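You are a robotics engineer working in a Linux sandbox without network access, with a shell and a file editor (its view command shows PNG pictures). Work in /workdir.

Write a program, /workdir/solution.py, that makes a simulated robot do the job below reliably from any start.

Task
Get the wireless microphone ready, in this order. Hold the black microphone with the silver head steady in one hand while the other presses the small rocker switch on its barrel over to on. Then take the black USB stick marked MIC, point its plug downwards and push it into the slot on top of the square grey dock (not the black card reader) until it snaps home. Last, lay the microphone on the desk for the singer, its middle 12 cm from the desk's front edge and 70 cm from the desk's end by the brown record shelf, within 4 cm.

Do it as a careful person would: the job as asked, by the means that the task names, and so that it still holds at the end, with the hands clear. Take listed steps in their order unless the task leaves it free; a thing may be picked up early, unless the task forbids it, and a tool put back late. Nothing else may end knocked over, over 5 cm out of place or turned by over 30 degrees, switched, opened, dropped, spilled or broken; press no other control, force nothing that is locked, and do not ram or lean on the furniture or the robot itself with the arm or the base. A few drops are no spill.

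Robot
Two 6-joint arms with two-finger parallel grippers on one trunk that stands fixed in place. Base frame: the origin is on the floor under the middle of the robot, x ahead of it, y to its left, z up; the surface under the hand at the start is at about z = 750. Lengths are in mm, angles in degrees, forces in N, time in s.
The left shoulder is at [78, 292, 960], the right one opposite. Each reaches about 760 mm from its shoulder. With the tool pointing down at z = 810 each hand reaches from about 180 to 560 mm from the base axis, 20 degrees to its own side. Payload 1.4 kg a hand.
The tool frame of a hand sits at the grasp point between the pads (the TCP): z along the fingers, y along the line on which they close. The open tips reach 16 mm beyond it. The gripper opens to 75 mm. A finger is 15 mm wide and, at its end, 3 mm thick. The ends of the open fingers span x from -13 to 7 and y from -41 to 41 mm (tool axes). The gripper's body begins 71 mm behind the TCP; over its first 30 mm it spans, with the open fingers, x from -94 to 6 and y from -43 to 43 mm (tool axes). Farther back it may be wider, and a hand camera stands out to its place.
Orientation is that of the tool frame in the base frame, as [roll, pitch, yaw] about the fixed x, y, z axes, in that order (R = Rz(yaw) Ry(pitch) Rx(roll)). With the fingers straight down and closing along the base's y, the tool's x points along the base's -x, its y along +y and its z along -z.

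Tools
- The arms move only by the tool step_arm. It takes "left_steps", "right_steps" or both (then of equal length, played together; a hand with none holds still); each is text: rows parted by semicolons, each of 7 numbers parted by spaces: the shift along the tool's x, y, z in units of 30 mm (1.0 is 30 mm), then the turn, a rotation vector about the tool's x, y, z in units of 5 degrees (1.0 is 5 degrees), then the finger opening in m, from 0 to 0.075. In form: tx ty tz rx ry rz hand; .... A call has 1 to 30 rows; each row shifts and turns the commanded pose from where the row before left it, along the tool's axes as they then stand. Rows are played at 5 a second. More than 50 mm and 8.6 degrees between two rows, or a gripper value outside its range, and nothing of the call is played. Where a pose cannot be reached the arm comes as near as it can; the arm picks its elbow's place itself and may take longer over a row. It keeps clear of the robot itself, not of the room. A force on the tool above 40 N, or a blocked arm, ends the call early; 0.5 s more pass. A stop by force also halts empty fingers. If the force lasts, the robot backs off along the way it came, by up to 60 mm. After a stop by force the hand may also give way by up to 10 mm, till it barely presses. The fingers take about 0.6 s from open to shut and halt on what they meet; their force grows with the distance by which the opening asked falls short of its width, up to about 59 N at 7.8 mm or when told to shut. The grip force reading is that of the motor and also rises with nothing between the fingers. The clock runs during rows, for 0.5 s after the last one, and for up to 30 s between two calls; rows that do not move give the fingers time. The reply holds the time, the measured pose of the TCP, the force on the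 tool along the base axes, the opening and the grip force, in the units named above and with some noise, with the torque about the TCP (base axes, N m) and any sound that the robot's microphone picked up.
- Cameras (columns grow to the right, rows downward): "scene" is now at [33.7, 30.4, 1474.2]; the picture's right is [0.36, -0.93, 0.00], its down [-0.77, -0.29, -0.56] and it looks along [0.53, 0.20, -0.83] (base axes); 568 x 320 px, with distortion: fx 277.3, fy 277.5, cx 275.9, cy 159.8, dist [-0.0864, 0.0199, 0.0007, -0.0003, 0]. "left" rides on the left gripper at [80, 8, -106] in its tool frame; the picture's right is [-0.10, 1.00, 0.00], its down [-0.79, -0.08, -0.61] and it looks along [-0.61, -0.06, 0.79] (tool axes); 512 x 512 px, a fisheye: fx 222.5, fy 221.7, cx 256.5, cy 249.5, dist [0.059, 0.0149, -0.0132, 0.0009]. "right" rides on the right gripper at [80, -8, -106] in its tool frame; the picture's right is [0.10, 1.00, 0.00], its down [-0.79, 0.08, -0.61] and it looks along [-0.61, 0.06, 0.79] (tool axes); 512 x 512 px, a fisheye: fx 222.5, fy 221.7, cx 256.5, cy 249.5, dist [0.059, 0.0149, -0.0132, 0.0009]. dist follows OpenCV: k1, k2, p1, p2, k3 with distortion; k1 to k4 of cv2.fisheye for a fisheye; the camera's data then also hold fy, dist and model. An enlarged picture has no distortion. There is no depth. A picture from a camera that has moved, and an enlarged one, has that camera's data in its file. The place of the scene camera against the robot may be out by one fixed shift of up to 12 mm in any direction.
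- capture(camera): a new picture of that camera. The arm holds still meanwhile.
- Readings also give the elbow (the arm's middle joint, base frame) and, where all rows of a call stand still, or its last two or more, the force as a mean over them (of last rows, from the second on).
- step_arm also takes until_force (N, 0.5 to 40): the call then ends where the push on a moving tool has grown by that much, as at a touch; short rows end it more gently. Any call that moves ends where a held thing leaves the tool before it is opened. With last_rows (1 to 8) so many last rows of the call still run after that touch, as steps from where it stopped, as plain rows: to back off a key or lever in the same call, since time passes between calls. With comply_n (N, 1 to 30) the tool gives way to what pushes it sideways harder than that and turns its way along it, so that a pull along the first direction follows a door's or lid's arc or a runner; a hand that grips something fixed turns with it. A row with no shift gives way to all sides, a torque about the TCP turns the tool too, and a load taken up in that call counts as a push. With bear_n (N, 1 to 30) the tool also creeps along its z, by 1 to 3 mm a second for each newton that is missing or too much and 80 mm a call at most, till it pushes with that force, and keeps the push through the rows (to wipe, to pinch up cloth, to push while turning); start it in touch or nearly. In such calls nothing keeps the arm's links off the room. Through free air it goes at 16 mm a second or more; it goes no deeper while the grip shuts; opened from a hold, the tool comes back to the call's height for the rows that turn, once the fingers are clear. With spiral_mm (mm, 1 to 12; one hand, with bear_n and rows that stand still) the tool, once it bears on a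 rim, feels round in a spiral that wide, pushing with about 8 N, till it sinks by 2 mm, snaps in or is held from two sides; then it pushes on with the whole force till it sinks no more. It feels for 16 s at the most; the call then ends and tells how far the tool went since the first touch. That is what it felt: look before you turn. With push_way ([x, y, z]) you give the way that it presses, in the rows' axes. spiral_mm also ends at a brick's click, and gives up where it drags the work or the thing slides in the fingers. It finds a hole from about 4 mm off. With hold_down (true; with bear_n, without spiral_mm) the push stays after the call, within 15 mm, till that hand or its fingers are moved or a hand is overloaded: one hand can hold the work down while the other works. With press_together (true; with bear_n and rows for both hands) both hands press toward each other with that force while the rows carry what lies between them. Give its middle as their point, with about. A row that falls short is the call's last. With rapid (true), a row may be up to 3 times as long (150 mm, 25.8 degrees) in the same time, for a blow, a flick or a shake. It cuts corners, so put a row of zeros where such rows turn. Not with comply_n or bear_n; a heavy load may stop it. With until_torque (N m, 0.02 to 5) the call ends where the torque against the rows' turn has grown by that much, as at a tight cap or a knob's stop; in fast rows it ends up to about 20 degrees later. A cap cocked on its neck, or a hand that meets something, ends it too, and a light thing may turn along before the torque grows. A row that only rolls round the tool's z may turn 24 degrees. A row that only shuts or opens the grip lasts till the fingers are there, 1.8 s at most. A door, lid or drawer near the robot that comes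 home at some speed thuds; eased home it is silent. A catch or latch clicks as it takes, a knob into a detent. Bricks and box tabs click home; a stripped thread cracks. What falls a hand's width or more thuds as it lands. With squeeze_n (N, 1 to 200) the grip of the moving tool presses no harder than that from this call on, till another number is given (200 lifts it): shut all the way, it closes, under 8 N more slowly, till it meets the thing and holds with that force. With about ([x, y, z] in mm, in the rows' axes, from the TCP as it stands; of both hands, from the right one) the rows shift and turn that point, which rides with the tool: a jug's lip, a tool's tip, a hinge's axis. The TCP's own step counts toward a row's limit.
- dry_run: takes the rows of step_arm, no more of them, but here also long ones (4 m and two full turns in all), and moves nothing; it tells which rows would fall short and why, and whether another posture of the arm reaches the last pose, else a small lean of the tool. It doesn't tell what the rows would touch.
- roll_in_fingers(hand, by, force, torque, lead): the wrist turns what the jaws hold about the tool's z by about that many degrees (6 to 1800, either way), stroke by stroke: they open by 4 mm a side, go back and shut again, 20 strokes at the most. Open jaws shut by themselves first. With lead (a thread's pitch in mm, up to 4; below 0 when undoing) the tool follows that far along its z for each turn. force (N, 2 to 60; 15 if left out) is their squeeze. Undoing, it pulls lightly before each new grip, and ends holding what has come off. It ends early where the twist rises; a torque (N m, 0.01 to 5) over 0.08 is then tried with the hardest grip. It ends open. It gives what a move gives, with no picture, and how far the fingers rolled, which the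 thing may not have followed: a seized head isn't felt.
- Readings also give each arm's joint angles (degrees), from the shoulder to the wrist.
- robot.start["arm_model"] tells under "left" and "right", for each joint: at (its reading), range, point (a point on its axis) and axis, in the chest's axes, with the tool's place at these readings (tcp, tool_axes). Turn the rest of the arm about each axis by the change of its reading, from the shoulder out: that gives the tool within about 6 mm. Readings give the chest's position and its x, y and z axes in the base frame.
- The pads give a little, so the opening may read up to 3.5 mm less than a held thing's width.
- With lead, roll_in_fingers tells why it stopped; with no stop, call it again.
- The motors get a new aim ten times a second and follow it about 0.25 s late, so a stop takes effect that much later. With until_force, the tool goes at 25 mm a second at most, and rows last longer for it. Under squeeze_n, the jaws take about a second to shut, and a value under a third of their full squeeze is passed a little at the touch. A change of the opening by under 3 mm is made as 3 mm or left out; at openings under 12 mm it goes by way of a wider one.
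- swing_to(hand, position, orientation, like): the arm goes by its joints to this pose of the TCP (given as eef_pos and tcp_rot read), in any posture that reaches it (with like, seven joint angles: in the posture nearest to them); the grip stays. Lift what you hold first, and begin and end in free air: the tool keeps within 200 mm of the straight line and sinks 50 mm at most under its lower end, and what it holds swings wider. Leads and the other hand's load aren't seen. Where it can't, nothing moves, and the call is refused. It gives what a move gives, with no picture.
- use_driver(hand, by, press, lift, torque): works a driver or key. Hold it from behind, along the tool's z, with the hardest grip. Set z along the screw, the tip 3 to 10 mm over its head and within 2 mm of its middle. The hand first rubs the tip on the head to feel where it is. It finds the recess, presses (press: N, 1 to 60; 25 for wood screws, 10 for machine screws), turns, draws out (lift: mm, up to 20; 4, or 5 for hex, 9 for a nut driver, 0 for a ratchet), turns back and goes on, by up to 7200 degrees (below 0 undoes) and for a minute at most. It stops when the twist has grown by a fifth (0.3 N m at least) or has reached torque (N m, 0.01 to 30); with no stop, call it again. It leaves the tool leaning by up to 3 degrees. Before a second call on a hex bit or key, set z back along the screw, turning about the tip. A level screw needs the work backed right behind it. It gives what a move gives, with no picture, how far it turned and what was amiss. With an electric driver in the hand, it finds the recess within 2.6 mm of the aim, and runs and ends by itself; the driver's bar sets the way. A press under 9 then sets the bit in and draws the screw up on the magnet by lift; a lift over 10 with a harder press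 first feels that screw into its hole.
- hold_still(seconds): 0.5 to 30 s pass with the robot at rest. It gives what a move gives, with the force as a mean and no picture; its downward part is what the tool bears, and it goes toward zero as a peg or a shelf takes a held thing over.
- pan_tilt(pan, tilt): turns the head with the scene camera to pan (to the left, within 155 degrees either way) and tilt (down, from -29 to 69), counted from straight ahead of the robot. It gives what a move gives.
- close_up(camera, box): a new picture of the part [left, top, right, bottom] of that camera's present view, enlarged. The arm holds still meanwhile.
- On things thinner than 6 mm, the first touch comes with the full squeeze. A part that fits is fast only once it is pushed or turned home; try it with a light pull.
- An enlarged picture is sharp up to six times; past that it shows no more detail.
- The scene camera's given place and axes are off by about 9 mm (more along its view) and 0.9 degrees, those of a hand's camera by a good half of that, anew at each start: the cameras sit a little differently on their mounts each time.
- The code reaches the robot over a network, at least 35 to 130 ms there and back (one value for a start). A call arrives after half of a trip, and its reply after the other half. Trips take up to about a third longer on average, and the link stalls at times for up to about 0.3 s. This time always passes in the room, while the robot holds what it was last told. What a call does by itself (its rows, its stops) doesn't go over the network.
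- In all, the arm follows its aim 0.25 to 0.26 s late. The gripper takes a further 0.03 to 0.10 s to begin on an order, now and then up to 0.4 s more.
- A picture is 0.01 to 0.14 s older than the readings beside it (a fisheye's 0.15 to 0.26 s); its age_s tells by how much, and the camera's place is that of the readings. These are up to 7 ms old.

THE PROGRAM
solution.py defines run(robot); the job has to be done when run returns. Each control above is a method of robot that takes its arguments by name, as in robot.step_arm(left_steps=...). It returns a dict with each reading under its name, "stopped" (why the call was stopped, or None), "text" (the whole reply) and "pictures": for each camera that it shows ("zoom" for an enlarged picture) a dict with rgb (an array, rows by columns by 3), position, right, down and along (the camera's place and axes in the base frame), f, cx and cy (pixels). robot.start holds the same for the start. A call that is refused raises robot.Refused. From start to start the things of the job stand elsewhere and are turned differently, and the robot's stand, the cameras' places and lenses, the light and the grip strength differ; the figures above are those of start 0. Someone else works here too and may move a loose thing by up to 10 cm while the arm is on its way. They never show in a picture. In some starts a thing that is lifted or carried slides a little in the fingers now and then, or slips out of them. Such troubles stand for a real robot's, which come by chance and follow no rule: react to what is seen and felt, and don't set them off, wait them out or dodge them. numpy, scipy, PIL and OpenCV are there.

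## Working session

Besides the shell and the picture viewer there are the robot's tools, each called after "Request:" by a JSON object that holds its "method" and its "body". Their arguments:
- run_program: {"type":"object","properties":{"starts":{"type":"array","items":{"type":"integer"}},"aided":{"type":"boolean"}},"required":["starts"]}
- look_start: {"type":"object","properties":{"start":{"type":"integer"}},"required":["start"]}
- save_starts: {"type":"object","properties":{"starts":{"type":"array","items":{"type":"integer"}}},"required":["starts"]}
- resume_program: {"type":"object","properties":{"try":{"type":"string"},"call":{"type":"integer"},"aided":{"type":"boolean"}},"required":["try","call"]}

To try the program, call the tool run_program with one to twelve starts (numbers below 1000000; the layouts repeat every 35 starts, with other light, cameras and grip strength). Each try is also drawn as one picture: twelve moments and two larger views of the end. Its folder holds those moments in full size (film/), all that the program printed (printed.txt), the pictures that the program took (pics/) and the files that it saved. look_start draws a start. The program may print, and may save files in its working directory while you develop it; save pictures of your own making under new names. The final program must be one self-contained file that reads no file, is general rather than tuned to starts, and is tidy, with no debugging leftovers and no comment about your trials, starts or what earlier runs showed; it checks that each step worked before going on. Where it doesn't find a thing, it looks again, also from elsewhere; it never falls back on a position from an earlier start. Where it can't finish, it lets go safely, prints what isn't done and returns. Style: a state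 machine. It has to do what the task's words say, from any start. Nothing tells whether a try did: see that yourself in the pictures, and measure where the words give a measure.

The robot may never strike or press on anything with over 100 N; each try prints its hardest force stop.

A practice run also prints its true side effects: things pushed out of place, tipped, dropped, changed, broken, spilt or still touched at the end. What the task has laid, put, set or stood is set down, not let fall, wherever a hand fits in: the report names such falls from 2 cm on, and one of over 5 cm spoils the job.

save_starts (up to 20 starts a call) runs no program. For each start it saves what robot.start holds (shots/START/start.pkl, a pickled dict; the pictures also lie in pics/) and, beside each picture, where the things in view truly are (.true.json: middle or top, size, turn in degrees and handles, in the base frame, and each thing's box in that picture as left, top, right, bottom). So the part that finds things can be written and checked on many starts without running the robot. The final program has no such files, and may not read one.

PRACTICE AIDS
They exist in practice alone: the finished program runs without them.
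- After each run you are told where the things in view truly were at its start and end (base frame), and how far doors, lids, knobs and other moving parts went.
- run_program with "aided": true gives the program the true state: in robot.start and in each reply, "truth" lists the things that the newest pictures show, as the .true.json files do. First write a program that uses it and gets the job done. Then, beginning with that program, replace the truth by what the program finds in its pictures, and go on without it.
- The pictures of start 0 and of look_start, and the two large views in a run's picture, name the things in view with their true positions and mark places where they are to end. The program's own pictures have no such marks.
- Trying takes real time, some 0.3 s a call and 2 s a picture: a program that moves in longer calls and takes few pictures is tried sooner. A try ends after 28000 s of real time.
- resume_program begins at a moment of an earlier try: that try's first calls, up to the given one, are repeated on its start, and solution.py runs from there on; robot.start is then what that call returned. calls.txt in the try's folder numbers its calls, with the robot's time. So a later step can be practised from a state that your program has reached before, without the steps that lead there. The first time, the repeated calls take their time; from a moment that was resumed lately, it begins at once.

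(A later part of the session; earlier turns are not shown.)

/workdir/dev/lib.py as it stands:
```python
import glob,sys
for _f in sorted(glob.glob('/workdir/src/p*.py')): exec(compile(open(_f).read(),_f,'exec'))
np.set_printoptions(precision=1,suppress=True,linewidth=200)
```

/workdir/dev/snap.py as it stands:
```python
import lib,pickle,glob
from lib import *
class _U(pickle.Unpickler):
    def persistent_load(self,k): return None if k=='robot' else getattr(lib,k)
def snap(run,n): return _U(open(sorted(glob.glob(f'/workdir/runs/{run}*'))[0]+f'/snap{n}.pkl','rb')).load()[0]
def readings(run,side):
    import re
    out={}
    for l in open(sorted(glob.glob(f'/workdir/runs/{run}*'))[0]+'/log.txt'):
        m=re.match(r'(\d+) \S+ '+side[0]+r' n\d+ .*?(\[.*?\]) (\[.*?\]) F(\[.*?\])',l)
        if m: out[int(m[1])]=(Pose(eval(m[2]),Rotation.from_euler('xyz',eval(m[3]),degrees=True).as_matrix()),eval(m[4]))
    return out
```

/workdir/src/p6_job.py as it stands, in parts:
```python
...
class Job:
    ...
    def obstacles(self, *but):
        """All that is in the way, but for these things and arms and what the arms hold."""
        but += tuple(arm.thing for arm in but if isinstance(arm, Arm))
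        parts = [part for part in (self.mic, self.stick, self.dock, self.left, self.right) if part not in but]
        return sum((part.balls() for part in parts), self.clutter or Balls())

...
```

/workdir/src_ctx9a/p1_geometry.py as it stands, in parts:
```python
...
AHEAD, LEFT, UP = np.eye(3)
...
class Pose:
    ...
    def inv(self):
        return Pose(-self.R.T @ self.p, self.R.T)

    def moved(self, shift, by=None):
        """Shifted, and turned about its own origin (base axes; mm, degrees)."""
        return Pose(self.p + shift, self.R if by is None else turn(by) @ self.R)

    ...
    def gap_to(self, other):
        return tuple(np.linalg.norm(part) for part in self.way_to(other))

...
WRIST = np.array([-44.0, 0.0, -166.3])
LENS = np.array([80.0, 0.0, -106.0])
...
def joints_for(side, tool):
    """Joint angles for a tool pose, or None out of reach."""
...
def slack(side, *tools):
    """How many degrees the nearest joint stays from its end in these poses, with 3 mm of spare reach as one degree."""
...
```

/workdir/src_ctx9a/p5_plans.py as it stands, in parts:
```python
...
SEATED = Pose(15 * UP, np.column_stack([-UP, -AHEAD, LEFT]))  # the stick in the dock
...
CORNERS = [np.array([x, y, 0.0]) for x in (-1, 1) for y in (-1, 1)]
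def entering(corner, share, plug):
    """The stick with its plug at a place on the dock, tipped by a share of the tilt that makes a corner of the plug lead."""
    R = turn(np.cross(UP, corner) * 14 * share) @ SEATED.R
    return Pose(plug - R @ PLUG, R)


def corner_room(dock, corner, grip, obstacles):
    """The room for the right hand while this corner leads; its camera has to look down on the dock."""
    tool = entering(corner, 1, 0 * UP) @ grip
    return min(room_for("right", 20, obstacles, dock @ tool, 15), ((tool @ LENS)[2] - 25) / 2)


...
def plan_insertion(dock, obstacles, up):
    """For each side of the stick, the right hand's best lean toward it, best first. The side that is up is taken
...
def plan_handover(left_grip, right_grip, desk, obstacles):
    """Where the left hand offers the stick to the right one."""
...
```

View /workdir/dev/v.png

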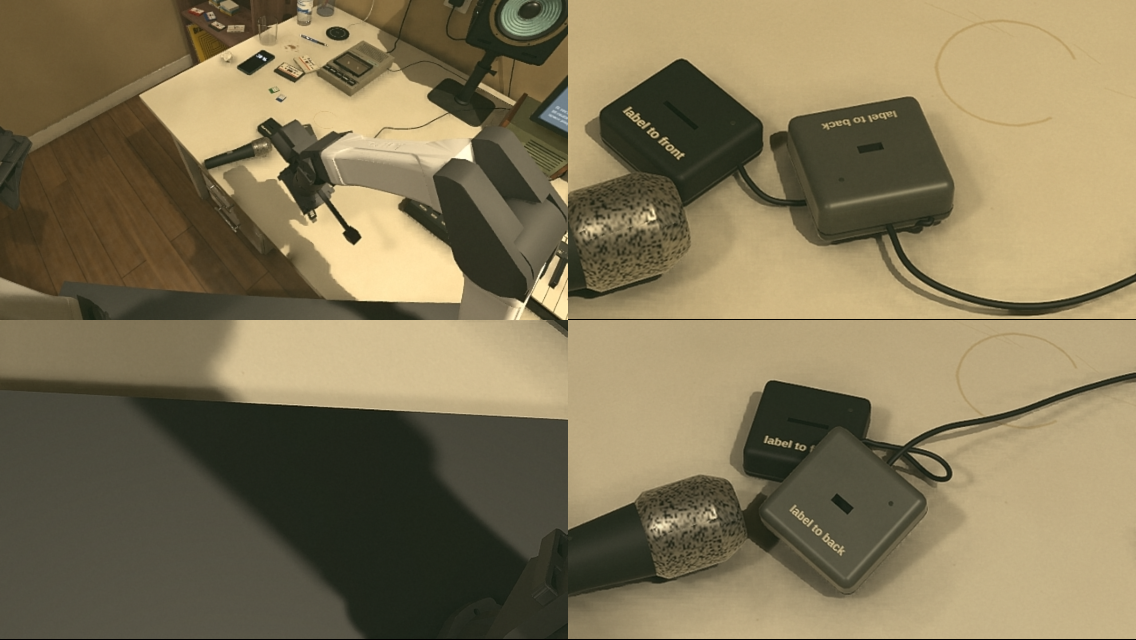

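```bash
cd /workdir/dev && cat > t42.py <<'EOF'
from snap import *
j=snap('055_start4',12); r=j.right; d=j.dock.pose; ob=j.obstacles(r,j.dock)
print('dock',d.p,d.R[:,2],'shift',r.shift,r.turn,'hold',r.hold.inv().p,j.right_grip.gap_to(r.hold.inv()))
for c in CORNERS:
    t=d@entering(c,1,0*UP)@r.hold.inv(); tr_=t.moved(-r.shift,-r.turn)
    print(c,round(corner_room(d,c,r.hold.inv(),ob),1),'slack',round(slack('right',t),1),round(slack('right',tr_),1),joints_for('right',tr_),'lens',(d.inv()@t@LENS)[2].round())
print(slack('right',(d@SEATED@r.hold.inv()).moved(-r.shift,-r.turn)))
print([(round(a,1),b,c) for a,b,c in plan_insertion(d,ob,0)[:14]])
j=snap('055_start7',17); l=j.left
off=plan_handover(l.hold.inv(), j.right_grip, j.desk, j.obstacles(l, j.right)); t=off@j.right_grip
for b in (0,70): 
    tt=t.moved(-b*t.R[:,2]); print(tt.p,joints_for('right',tt),'wrist',tt@WRIST,'lens',tt@LENS)
print(j.link.readings['right_joint angles'])
EOF
python3 t42.py; grep -h "hand_over" -A12 ../runs/05[25]*/log.txt | grep " r n[12][0-9] " | cut -c1-90
```

```text
dock [652.  -51.3 783.2] [-0.  -0.1  1. ] shift [  4.2 -10.3   7.1] [ 8.7 -7.6  0. ] hold [-22.2  -0.2  15.8] (np.float64(6.872308284446808), np.float64(3.3125189643488135))
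[-1. -1.  0.] 8.2 slack 9.0 -90.0 None lens 85.0
[-1.  1.  0.] -5.8 slack 45.0 37.9 [ 19.8  51.2  91.3 -23.6   6.8  12.5] lens 13.0
[ 1. -1.  0.] 6.3 slack 7.2 -90.0 None lens 85.0
[1. 1. 0.] -5.8 slack 44.0 35.1 [ 29.4  52.2  88.3 -20.4 -15.9  -6.7] lens 13.0
17.663944136751557
[(np.float64(7.3), 0, 55), (-190.0, 180, 30), (-190.0, 90, 30), (-190.0, -90, 30), (-191.2, 180, 35), (-191.2, 180, 25), (-191.2, 90, 35), (-191.2, 90, 25), (-191.2, -90, 35), (-191.2, -90, 25), (-192.5, 180, 40), (-192.5, 180, 20), (-192.5, 90, 40), (-192.5, 90, 20)]
[285.7 -77.3 805.7] [ 71.9  27.2 140.9  -5.4 -44.7 -66. ] wrist [144.3 -41.4 896.8] lens [ 242.8 -135.7  917. ]
[234.3 -76.1 853.2] [ 82.8  16.3 138.2  19.1 -47.  -50.7] wrist [ 92.9 -40.3 944.3] lens [ 191.4 -134.6  964.4]
[-43.4, 4.7, 0.0, 88.8, 86.4, 89.9, -43.3]
133 257.2 r n29  [393.0, -58.0, 853.2] [-128.3, 59.7, -53.0] F[0.1, -0.5, 1.6] o53.6/0.0 
162 266.9 r n23  [295.0, -57.7, 857.4] [-134.2, -6.4, -47.7] F[1.4, 1.4, 0.1] o53.8/0.0 
147 250.9 r n28  [330.2, -62.2, 835.6] [118.6, 36.6, 107.1] F[0.1, -1.0, 4.7] o54.4/0.1 
188 309.5 r n27  [277.4, -98.5, 871.0] [-143.3, -23.9, -72.3] F[-0.1, -0.1, -0.9] o54.4/0.
191 318.9 r n25  [230.0, -500.9, 1025.5] [179.6, -0.6, -180.0] F[-2.3, 2.9, -3.0] o75.1/0.
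223 380.6 r n27  [278.9, -93.9, 888.7] [-135.4, -19.7, -72.0] F[0.6, -1.8, 2.0] o54.1/0.0 
226 389.8 r n25  [227.7, -499.5, 1031.9] [-179.3, 0.3, 179.2] F[-2.5, 2.1, -1.4] o75.1/0.0
258 452.5 r n28  [276.7, -93.3, 886.7] [-138.8, -21.2, -73.1] F[0.9, 2.9, 0.7] o54.1/0.1 [
261 461.8 r n25  [228.5, -501.1, 1031.2] [-179.4, -0.1, -179.8] F[-2.4, 2.3, -2.8] o75.1/0
293 522.6 r n28  [281.5, -99.3, 885.3] [-136.2, -19.8, -69.9] F[0.9, -1.9, 2.2] o54.1/0.1 
296 531.9 r n25  [229.7, -500.7, 1029.5] [-179.6, -0.2, 179.7] F[-2.1, 2.6, -2.4] o75.1/0.
```

```bash
cd /workdir && wc -l src/* && cat dev/build.sh
```

```text
  160 src/p1_geometry.py
  233 src/p2_vision.py
  209 src/p3_things.py
  315 src/p4_arm.py
  177 src/p5_plans.py
  416 src/p6_job.py
 1510 total
#!/bin/bash
# build.sh [experiment.py] -> solution.py with debug hooks;  build.sh final -> tidy program; build.sh resume RUN N [experiment.py]
cd /workdir
if [ "$1" = final ]; then cat src/p*.py | grep -vE '^\s*(say|tr|peek)\(' > solution.py
elif [ "$1" = resume ]; then R=$(ls -d /workdir/runs/$2*|head -1); (cat src/p*.py ${4:+dev/$4}; echo "RESUME='$R/snap$3.pkl'"; cat dev/debug.py) > solution.py; basename $R; grep "== snap $3 " $R/log.txt
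else cat src/p*.py ${1:+dev/$1} dev/debug.py > solution.py; fi
python3 -m py_compile solution.py
```

```bash
cd /workdir && cat src/p1*.py src/p2*.py
```

```text
import cv2
import numpy as np
from scipy.spatial.distance import cdist
from scipy.spatial.transform import Rotation

DESK = 750.0
AHEAD, LEFT, UP = np.eye(3)


# ---------------------------------------------------------------- geometry

def unit(v):
    return v / np.linalg.norm(v, axis=-1, keepdims=True)


def heading(degrees):
    return np.array([np.cos(np.radians(degrees)), np.sin(np.radians(degrees)), 0.0])


def bearing(v):
    return np.degrees(np.arctan2(v[1], v[0]))


def turn(vector):
    return Rotation.from_rotvec(vector, degrees=True).as_matrix()


class Pose:
    """A rigid transform: place p (mm) and axes R (columns)."""

    def __init__(self, p=(0, 0, 0), R=np.eye(3)):
        self.p, self.R = np.array(p, float), np.array(R, float)

    def __matmul__(self, other):
        if isinstance(other, Pose):
            return Pose(self.p + self.R @ other.p, self.R @ other.R)
        return np.asarray(other, float) @ self.R.T + self.p

    def inv(self):
        return Pose(-self.R.T @ self.p, self.R.T)

    def moved(self, shift, by=None):
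        """Shifted, and turned about its own origin (base axes; mm, degrees)."""
        return Pose(self.p + shift, self.R if by is None else turn(by) @ self.R)

    def way_to(self, other):
        """The shift and turn that lead to the other pose."""
        return other.p - self.p, Rotation.from_matrix(other.R @ self.R.T).as_rotvec(degrees=True)

    def gap_to(self, other):
        return tuple(np.linalg.norm(part) for part in self.way_to(other))

    def line_to(self, other, mm=30.0, degrees=6.0):
        """Even steps that end at the other pose."""
        shift, by = self.way_to(other)
        count = int(max(np.linalg.norm(shift) / mm, np.linalg.norm(by) / degrees)) + 1
        return [self.moved(shift * k / count, by * k / count) for k in range(1, count + 1)]


def flat(place, yaw):
    return Pose(place, turn(yaw * UP))


def leaning(way, side, lean, point, place):
    """A tool that points along way, leant toward side (its camera's side), with one of its points at a place."""
    c, s = np.cos(np.radians(lean)), np.sin(np.radians(lean))
    x, z = side * c + way * s, way * c - side * s
    R = np.column_stack([x, np.cross(z, x), z])
    return Pose(place - R @ point, R)


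# ---------------------------------------------------------------- the arms' build

SHOULDERS = {"left": np.array([60.0, 300.0, 960.0]), "right": np.array([60.0, -300.0, 960.0])}
JOINT_LOW, JOINT_HIGH = np.array([-148, -88, 12, -88, -88, -118]), np.array([173, 118, 175, 88, 88, 118])
UPPER_ARM, FOREARM, FOREARM_BEND, WRIST_LINK = 264.0, np.hypot(245, 60), np.arctan2(60, 245), 74.1
STIFFNESS = np.array([80, 80, 80, 10, 10, 10]) * 1000 * np.radians(1) ** 2  # N mm for each square degree
FRICTION = np.array([0.12, 0.75, 0.25, 0.2, 0.2, 0.3])  # degrees that a joint trails before it moves
WRIST = np.array([-44.0, 0.0, -166.3])
LENS = np.array([80.0, 0.0, -106.0])
TIP, FINGER_END, HEEL = np.array([[5.8, 0.0, 16.0], [1.3, 0.0, 16.0], [-5.5, 0.0, 16.0]])


def joints_for(side, tool):
    """Joint angles for a tool pose, or None out of reach."""
    x, z, wrist = tool.R[:, 0], tool.R[:, 2], tool @ WRIST - SHOULDERS[side]
    out = heading(bearing(wrist))
    across = np.array([-out[1], out[0], 0.0])
    pitch = np.arctan2(z[2], z @ out)
    far, high = wrist @ out - 20 - WRIST_LINK * np.cos(pitch), wrist[2] - WRIST_LINK * np.sin(pitch)
    span = np.hypot(far, high)
    if not 60 < span < UPPER_ARM + FOREARM:
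        return None
    upper = np.arctan2(high, far) + np.arccos((UPPER_ARM ** 2 + span ** 2 - FOREARM ** 2) / (2 * UPPER_ARM * span))
    elbow = np.arccos((span ** 2 - UPPER_ARM ** 2 - FOREARM ** 2) / (2 * UPPER_ARM * FOREARM)) + FOREARM_BEND
    bend = (upper - elbow - pitch + np.pi) % (2 * np.pi) - np.pi
    roll = np.arctan2(x @ across, tool.R[:, 1] @ across)
    return np.degrees([np.arctan2(out[1], out[0]), np.pi / 2 - upper, elbow, bend, np.arcsin(z @ across), roll])


def tool_at(side, joints):
    """The tool pose for joint angles."""
    swing, lift, elbow, bend, yaw, roll = joints
    pose = flat(SHOULDERS[side], swing) @ Pose(20 * AHEAD, turn(lift * LEFT))
    pose = pose @ Pose(UPPER_ARM * UP, turn(elbow * LEFT)) @ Pose((-60, 0, 245), turn(bend * LEFT))
    return pose @ Pose(WRIST_LINK * UP, turn(-yaw * AHEAD) @ turn(roll * UP)) @ Pose(-WRIST)


def levers(side, joints, point):
    """How far a point of the tool goes for a degree of each joint."""
    place = tool_at(side, joints) @ point
    return np.array([(tool_at(side, joints + nudge) @ point - place) / 0.01 for nudge in 0.01 * np.eye(6)])


def slack(side, *tools):
    """How many degrees the nearest joint stays from its end in these poses, with 3 mm of spare reach as one degree."""
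    least = 90.0
    for tool in tools:
        joints = joints_for(side, tool)
        if joints is None:
            return -90.0
        spare = (UPPER_ARM + FOREARM) * (1 - np.cos((np.radians(joints[2]) - FOREARM_BEND) / 2))
        least = min(least, (joints - JOINT_LOW).min(), (JOINT_HIGH - joints).min(), spare / 3)
    return least


class Balls:
    """A body as a set of spheres, for clearances."""

    def __init__(self, centres=np.zeros((0, 3)), radii=np.zeros(0)):
        self.centres, self.radii = centres, radii

    @staticmethod
    def along(*chains):
        """From chains (first ball, last ball, count), each ball as x, y, z, radius."""
        rows = np.vstack([np.linspace(first, last, count) for first, last, count in chains])
        return Balls(rows[:, :3], rows[:, 3])

    def at(self, pose):
        return Balls(pose @ self.centres, self.radii)

    def __add__(self, other):
        return Balls(np.vstack([self.centres, other.centres]), np.append(self.radii, other.radii))

    def gap(self, other):
        return (cdist(self.centres, other.centres) - self.radii[:, None] - other.radii).min(initial=999.0)

    def height(self):
        return (self.centres[:, 2] - self.radii).min() - DESK


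def hand_body(opening):
    """The gripper with its camera and wrist, without the last 25 mm of the fingers."""
    chains = [((-44, 0, -105, 42), (-44, 0, -150, 34), 3), ((-44, 0, -180, 52), (-44, 0, -200, 52), 2),
              ((-10, 0, -115, 7), (70, 0, -115, 7), 8), ((88, -8, -116, 18), (88, 8, -116, 18), 2)]
    for sign in (-1, 1):
        near, far = sign * (opening / 2 + 4), sign * (opening / 2 + 13)
        chains += [((-4, near, -10, 5), (-7, far, -66, 14), 6), ((-26, near, -10, 5), (-68, far, -64, 13), 7),
                   ((-7, far, -70, 14), (-82, far, -70, 14), 6), ((-7, sign * 31, -80, 14), (-82, sign * 31, -80, 14), 6)]
    return Balls.along(*chains)


# ---------------------------------------------------------------- fitting shapes to pictures

# How a part stands out from its surround, as (layer of the view, sense).
DARK, LIGHT, EITHER, BLACK, BY_BLACK = (0, 1), (0, -1), (0, 0), (1, 1), (1, 0)


class View:
    """A picture with its camera, whose given place is corrected by a pose."""

    def __init__(self, picture, correction=Pose()):
        self.rgb = picture["rgb"]
        self.eye = correction @ picture["position"]
        self.axes = np.array([picture["right"], picture["down"], picture["along"]], float) @ correction.R.T
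        self.focal = np.array([picture["f"], picture.get("fy", picture["f"])])
        self.centre = np.array([picture["cx"], picture["cy"]])
        self.model, self.dist = picture.get("model"), picture.get("dist")
        self.grey = self.rgb.astype(np.float32).mean(axis=2)
        self.level = cv2.GaussianBlur(np.sqrt(self.grey + 4), (0, 0), 0.8)
        self.layers = self.level, self.unshadowed()

    def unshadowed(self):
        """A layer in which only black things are dark: shadows keep the desk's warm hue."""
        hue = cv2.GaussianBlur(np.log((self.rgb[..., 0] + np.float32(3)) / (self.rgb[..., 2] + np.float32(3))), (0, 0), 1.5)
        dim, lit = np.percentile(self.level, [30, 85])
        desk = np.median(hue[self.level >= lit])
        warm = 2 + 3 * (hue - desk) / np.clip(desk - np.percentile(hue[self.level <= dim], 15), 0.12, 0.3)
        warm = cv2.erode(warm, cv2.getStructuringElement(cv2.MORPH_ELLIPSE, (5, 5)))
        return 1.5 * cv2.GaussianBlur(np.clip(np.maximum(warm, 3 * self.level / lit - 1.9), 0, 1), (0, 0), 0.6)

    def boost(self, point):
        """Makes the faint steps on a dark thing at that place count."""
        self.layers = [8 * np.log(cv2.GaussianBlur(self.grey, (0, 0), 0.1 * self.pixels_per_mm(point)) + 4)]

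    def project(self, points):
        q = (np.asarray(points, float) - self.eye) @ self.axes.T
        r = np.maximum(np.hypot(q[..., 0], q[..., 1]), 1e-9)
        if self.model == "fisheye":
            t = np.arctan2(r, q[..., 2])
            bent = t * np.polyval([*self.dist[::-1], 1], t * t)
        else:
            bent = r / np.maximum(q[..., 2], 1e-3)
            if self.model:
                bent = bent * np.polyval([self.dist[1], self.dist[0], 1], bent * bent)
        return q[..., :2] * (bent / r)[..., None] * self.focal + self.centre

    def ray(self, uv):
        """The line of sight through a pixel of an enlarged picture."""
        return unit(np.append((uv - self.centre) / self.focal, 1.0) @ self.axes)

    def at_height(self, point, height):
        """Where the line of sight through a point meets that height."""
        return self.eye + (point - self.eye) * (height - self.eye[2]) / (point[2] - self.eye[2])

    def sample(self, image, uv):
        uv = np.asarray(uv, np.float32)
        flat = uv.reshape(-1, uv.shape[-2], 2)
        out = cv2.remap(image, flat[..., 0], flat[..., 1], cv2.INTER_LINEAR, borderMode=cv2.BORDER_REPLICATE)
        return out.reshape(uv.shape[:-1] + image.shape[2:])

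    def shows(self, uv, margin=2):
        size = np.array(self.grey.shape[::-1])
        return np.all((uv >= margin) & (uv <= size - 1 - margin), axis=-1)

    def pixels_per_mm(self, point):
        return self.focal[0] / max((point - self.eye) @ self.axes[2], 30.0)


def rounded_box(low, high, radius=0.0):
    """Points whose hull is a box with rounded edges."""
    low, high = np.array(low, float), np.array(high, float)
    a, b = np.meshgrid(np.radians(np.linspace(0, 90, 5)), np.radians(np.linspace(0, 90, 5)))
    octant = np.stack([np.cos(a) * np.cos(b), np.sin(a) * np.cos(b), np.sin(b)], -1).reshape(-1, 3)
    signs = np.array([[x, y, z] for x in (-1, 1) for y in (-1, 1) for z in (-1, 1)])
    reach = (high - low) / 2 - radius + radius * octant
    return np.unique(((low + high) / 2 + signs[:, None] * reach).reshape(-1, 3), axis=0)


def inside(uv, polygon, margin=0.0):
    """Which pixels lie in a convex polygon that has been widened by the margin."""
    side = unit(np.roll(polygon, -1, 0) - polygon)
    gap = uv[:, None] - polygon
    return np.all(gap[..., 0] * side[:, 1] - gap[..., 1] * side[:, 0] < margin, axis=1)


def hull(view, points):
    uv = view.project(points)
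    order = cv2.convexHull(uv.astype(np.float32), returnPoints=False)[:, 0]
    return order, uv[order]


def trace(points, uv, spacing):
    """Even samples along a closed line, with their outward normals in the picture."""
    points, uv = np.vstack([points, points[:1]]), np.vstack([uv, uv[:1]])
    step = np.diff(uv, axis=0)
    length = np.hypot(*step.T) + 1e-9
    run = np.concatenate([[0], np.cumsum(length)])
    at = np.arange(spacing / 2, run[-1], spacing)
    k = np.searchsorted(run, at) - 1
    part = ((at - run[k]) / length[k])[:, None]
    sense = np.sign(np.sum(uv[:-1, 0] * uv[1:, 1] - uv[1:, 0] * uv[:-1, 1]))
    normal = sense * step[k, ::-1] * [1, -1] / length[k, None]
    return points[k] * (1 - part) + points[k + 1] * part, normal


class Shape:
    """Convex solids and printed marks, each with its tone. A solid hides the outlines of those after it and of those with
    its own tone; one without a tone hides all."""

    def __init__(self, solids, marks=()):
        self.solids, self.marks = solids, marks

    def edges(self, view, pose, spacing, covers=()):
        hulls = [hull(view, pose @ points) for points, _ in self.solids]
        found = []
        for i, ((points, tone), (order, uv)) in enumerate(zip(self.solids, hulls)):
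            if tone is None:
                continue
            X, normal = trace(points[order], uv, spacing)
            at = view.project(pose @ X)
            free = np.ones(len(X), bool)
            for j, (_, other) in enumerate(hulls):
                if j < i or j > i and self.solids[j][1] in (None, tone):
                    free &= ~inside(at, other, 1.0)
            found.append((X[free], normal[free], np.tile(tone, (free.sum(), 1))))
        for line, outward, tone in self.marks:
            X, normal = trace(line, view.project(pose @ line), spacing)
            free = np.sum(unit(pose.inv() @ view.eye - X) * outward(X), axis=1) > 0.15
            found.append((X[free], normal[free], np.tile(tone, (free.sum(), 1))))
        X, normal, tone = (np.concatenate(column) for column in zip(*found))
        at = view.project(pose @ X)
        free = np.ones(len(X), bool)
        for cover in covers:
            free &= ~inside(at, hull(view, cover)[1], 4.0)
        return X[free], normal[free], tone[free]


def rises(view, uv, normal, tone, steps, span):
    """How much the picture changes in the expected sense over a span of steps along the samples' normals."""
    across, layer, sense = uv[:, None] + steps[:, None] * normal[:, None], tone[:, :1], tone[:, 1:]
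    profile = np.choose(layer, [view.sample(image, across) for image in view.layers])
    change = profile[:, span:] - profile[:, :-span]
    return np.where(sense, change * sense, np.abs(change))


def nearest_edges(view, uv, normal, tone, reach):
    """For each sample: how far along its normal the best edge lies, and how strong that is."""
    s = np.arange(-reach - 1.5, reach + 1.6, 0.5)
    slope = rises(view, uv, normal, tone, s, 4) / 2
    s, left, mid, right = s[3:-3], slope[:, :-2], slope[:, 1:-1], slope[:, 2:]
    merit = np.sqrt(np.maximum(mid, 0)) * np.exp(-0.5 * (s / reach) ** 2) * ((mid >= left) & (mid > right))
    rows, k = np.arange(len(uv)), merit.argmax(axis=1)
    left, mid, right = left[rows, k], mid[rows, k], right[rows, k]
    fine = 0.25 * (left - right) / np.minimum(left - 2 * mid + right, -1e-6)
    return s[k] + np.clip(fine, -0.5, 0.5), np.where(merit[rows, k] > 0, mid, 0)


def refine(view, shape, pose, guess, spread, covers=(), reaches=(2, 1.4, 1, 0.7, 0.5)):
    """Fits the shape's edges to the picture. spread: how far the guess may be off along and about its axes."""
    prior = np.kron(np.eye(2), guess.R.T) / np.array(spread, float)[:, None]
    for reach in np.maximum(2, np.array(reaches) * view.pixels_per_mm(pose.p)):
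        X, normal, tone = shape.edges(view, pose, 4.0, covers)
        uv = view.project(pose @ X)
        X, uv, normal, tone = (column[view.shows(uv)] for column in (X, uv, normal, tone))
        if len(X) < 12:
            return pose, 0.0
        gap, strength = nearest_edges(view, uv, normal, tone, reach)
        slope = np.column_stack([
            np.sum((view.project(pose.moved(d[:3], d[3:]) @ X) - uv) * normal, axis=1) / 0.01
            for d in 0.01 * np.eye(6)])
        trust = np.clip(strength / 0.4, 0, 1)
        off, step = np.concatenate(guess.way_to(pose)), np.zeros(6)
        for width in (reach, reach / 2, reach / 3, reach / 4):
            weight = trust / (1 + ((gap - slope @ step) / width) ** 2) ** 2 / max(4.0, reach ** 2)
            system = slope.T @ (slope * weight[:, None]) + prior.T @ prior
            step = np.linalg.solve(system, slope.T @ (gap * weight) - prior.T @ prior @ off)
        pose = pose.moved(step[:3], step[3:])
    change = rises(view, view.project(pose @ X), normal, tone, np.array([-reach, reach]), 1)
    return pose, float(np.mean(np.tanh(change / 0.6)))


def search(view, shape, guesses, radius, covers=(), keep=3, grain=1.2):
    """Slides each guess over the picture by up to radius (mm); gives the poses whose edges agree best."""
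    density = view.pixels_per_mm(np.mean([guess.p for guess in guesses], axis=0))
    scale = min(1.0, 1 / (grain * density))
    r = int(radius * density * scale) + 1
    fields = []
    for image in view.layers:
        small = cv2.GaussianBlur(cv2.resize(image, None, fx=scale, fy=scale, interpolation=cv2.INTER_AREA), (0, 0), 1)
        slopes = np.gradient(small)
        fields.append([np.pad(slope / (np.hypot(*slopes) + 0.25), 2 * r) for slope in slopes])
    found = []
    for guess in guesses:
        X, normal, tone = shape.edges(view, guess, 2.5 / scale, covers)
        corners = np.rint((view.project(guess @ X) + 0.5) * scale - 0.5).astype(int) + r
        total = np.zeros((2 * r + 1, 2 * r + 1), np.float32)
        for (u, v), (nu, nv), (layer, sense) in zip(corners, normal.astype(np.float32), tone.tolist()):
            down, right = fields[layer]
            if 0 <= u < right.shape[1] - 2 * r and 0 <= v < right.shape[0] - 2 * r:
                window = np.s_[v:v + 2 * r + 1, u:u + 2 * r + 1]
                agree = nu * right[window] + nv * down[window]
                total += agree * sense if sense else np.abs(agree)
        v, u = np.unravel_index(total.argmax(), total.shape)
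        sight = view.ray(view.project(guess.p) + (np.array([u, v]) - r) / scale)
        place = view.eye + sight * np.linalg.norm(guess.p - view.eye)
        found.append((total.max() / max(len(X), 1), Pose(place, guess.R)))
    return [pose for _, pose in sorted(found, key=lambda item: -item[0])[:keep]]


def locate(view, shape, guess, spread, radius, covers=(), tries=14):
    """The pose near the guess that fits the picture best, and the share of its edges that were found. Each band of
    distances from the camera gets its own try."""
    dice = np.random.default_rng(0)
    best, score = guess, -1.0
    for share in (1.0, 0.4, 0.15):
        centre, reach = best, radius * share
        for band in np.linspace(-reach, reach, tries * max(2, int(reach / 6))).reshape(-1, tries):
            turns = dice.uniform(-1.7, 1.7, (tries, 3)) * spread[3:] * share @ guess.R.T
            guesses = [centre.moved(depth * unit(centre.p - view.eye), by) for depth, by in zip(band, turns)]
            start, = search(view, shape, guesses, reach + 2, covers, keep=1, grain=max(0.7, reach / 40))
            pose, fit = refine(view, shape, start, guess, spread, covers)
            if fit > score:
                best, score = pose, fit
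    return best, score


def recognise(view, shape, guesses, spread, radius):
    """The same from many guesses at a thing on the desk, whose height is known."""
    starts = search(view, shape, guesses, radius)
    fits = [locate(view, shape, Pose(view.at_height(start.p, guesses[0].p[2]), start.R), spread, radius / 3, tries=6)
            for start in starts]
    return max(fits, key=lambda fit: fit[1])
```

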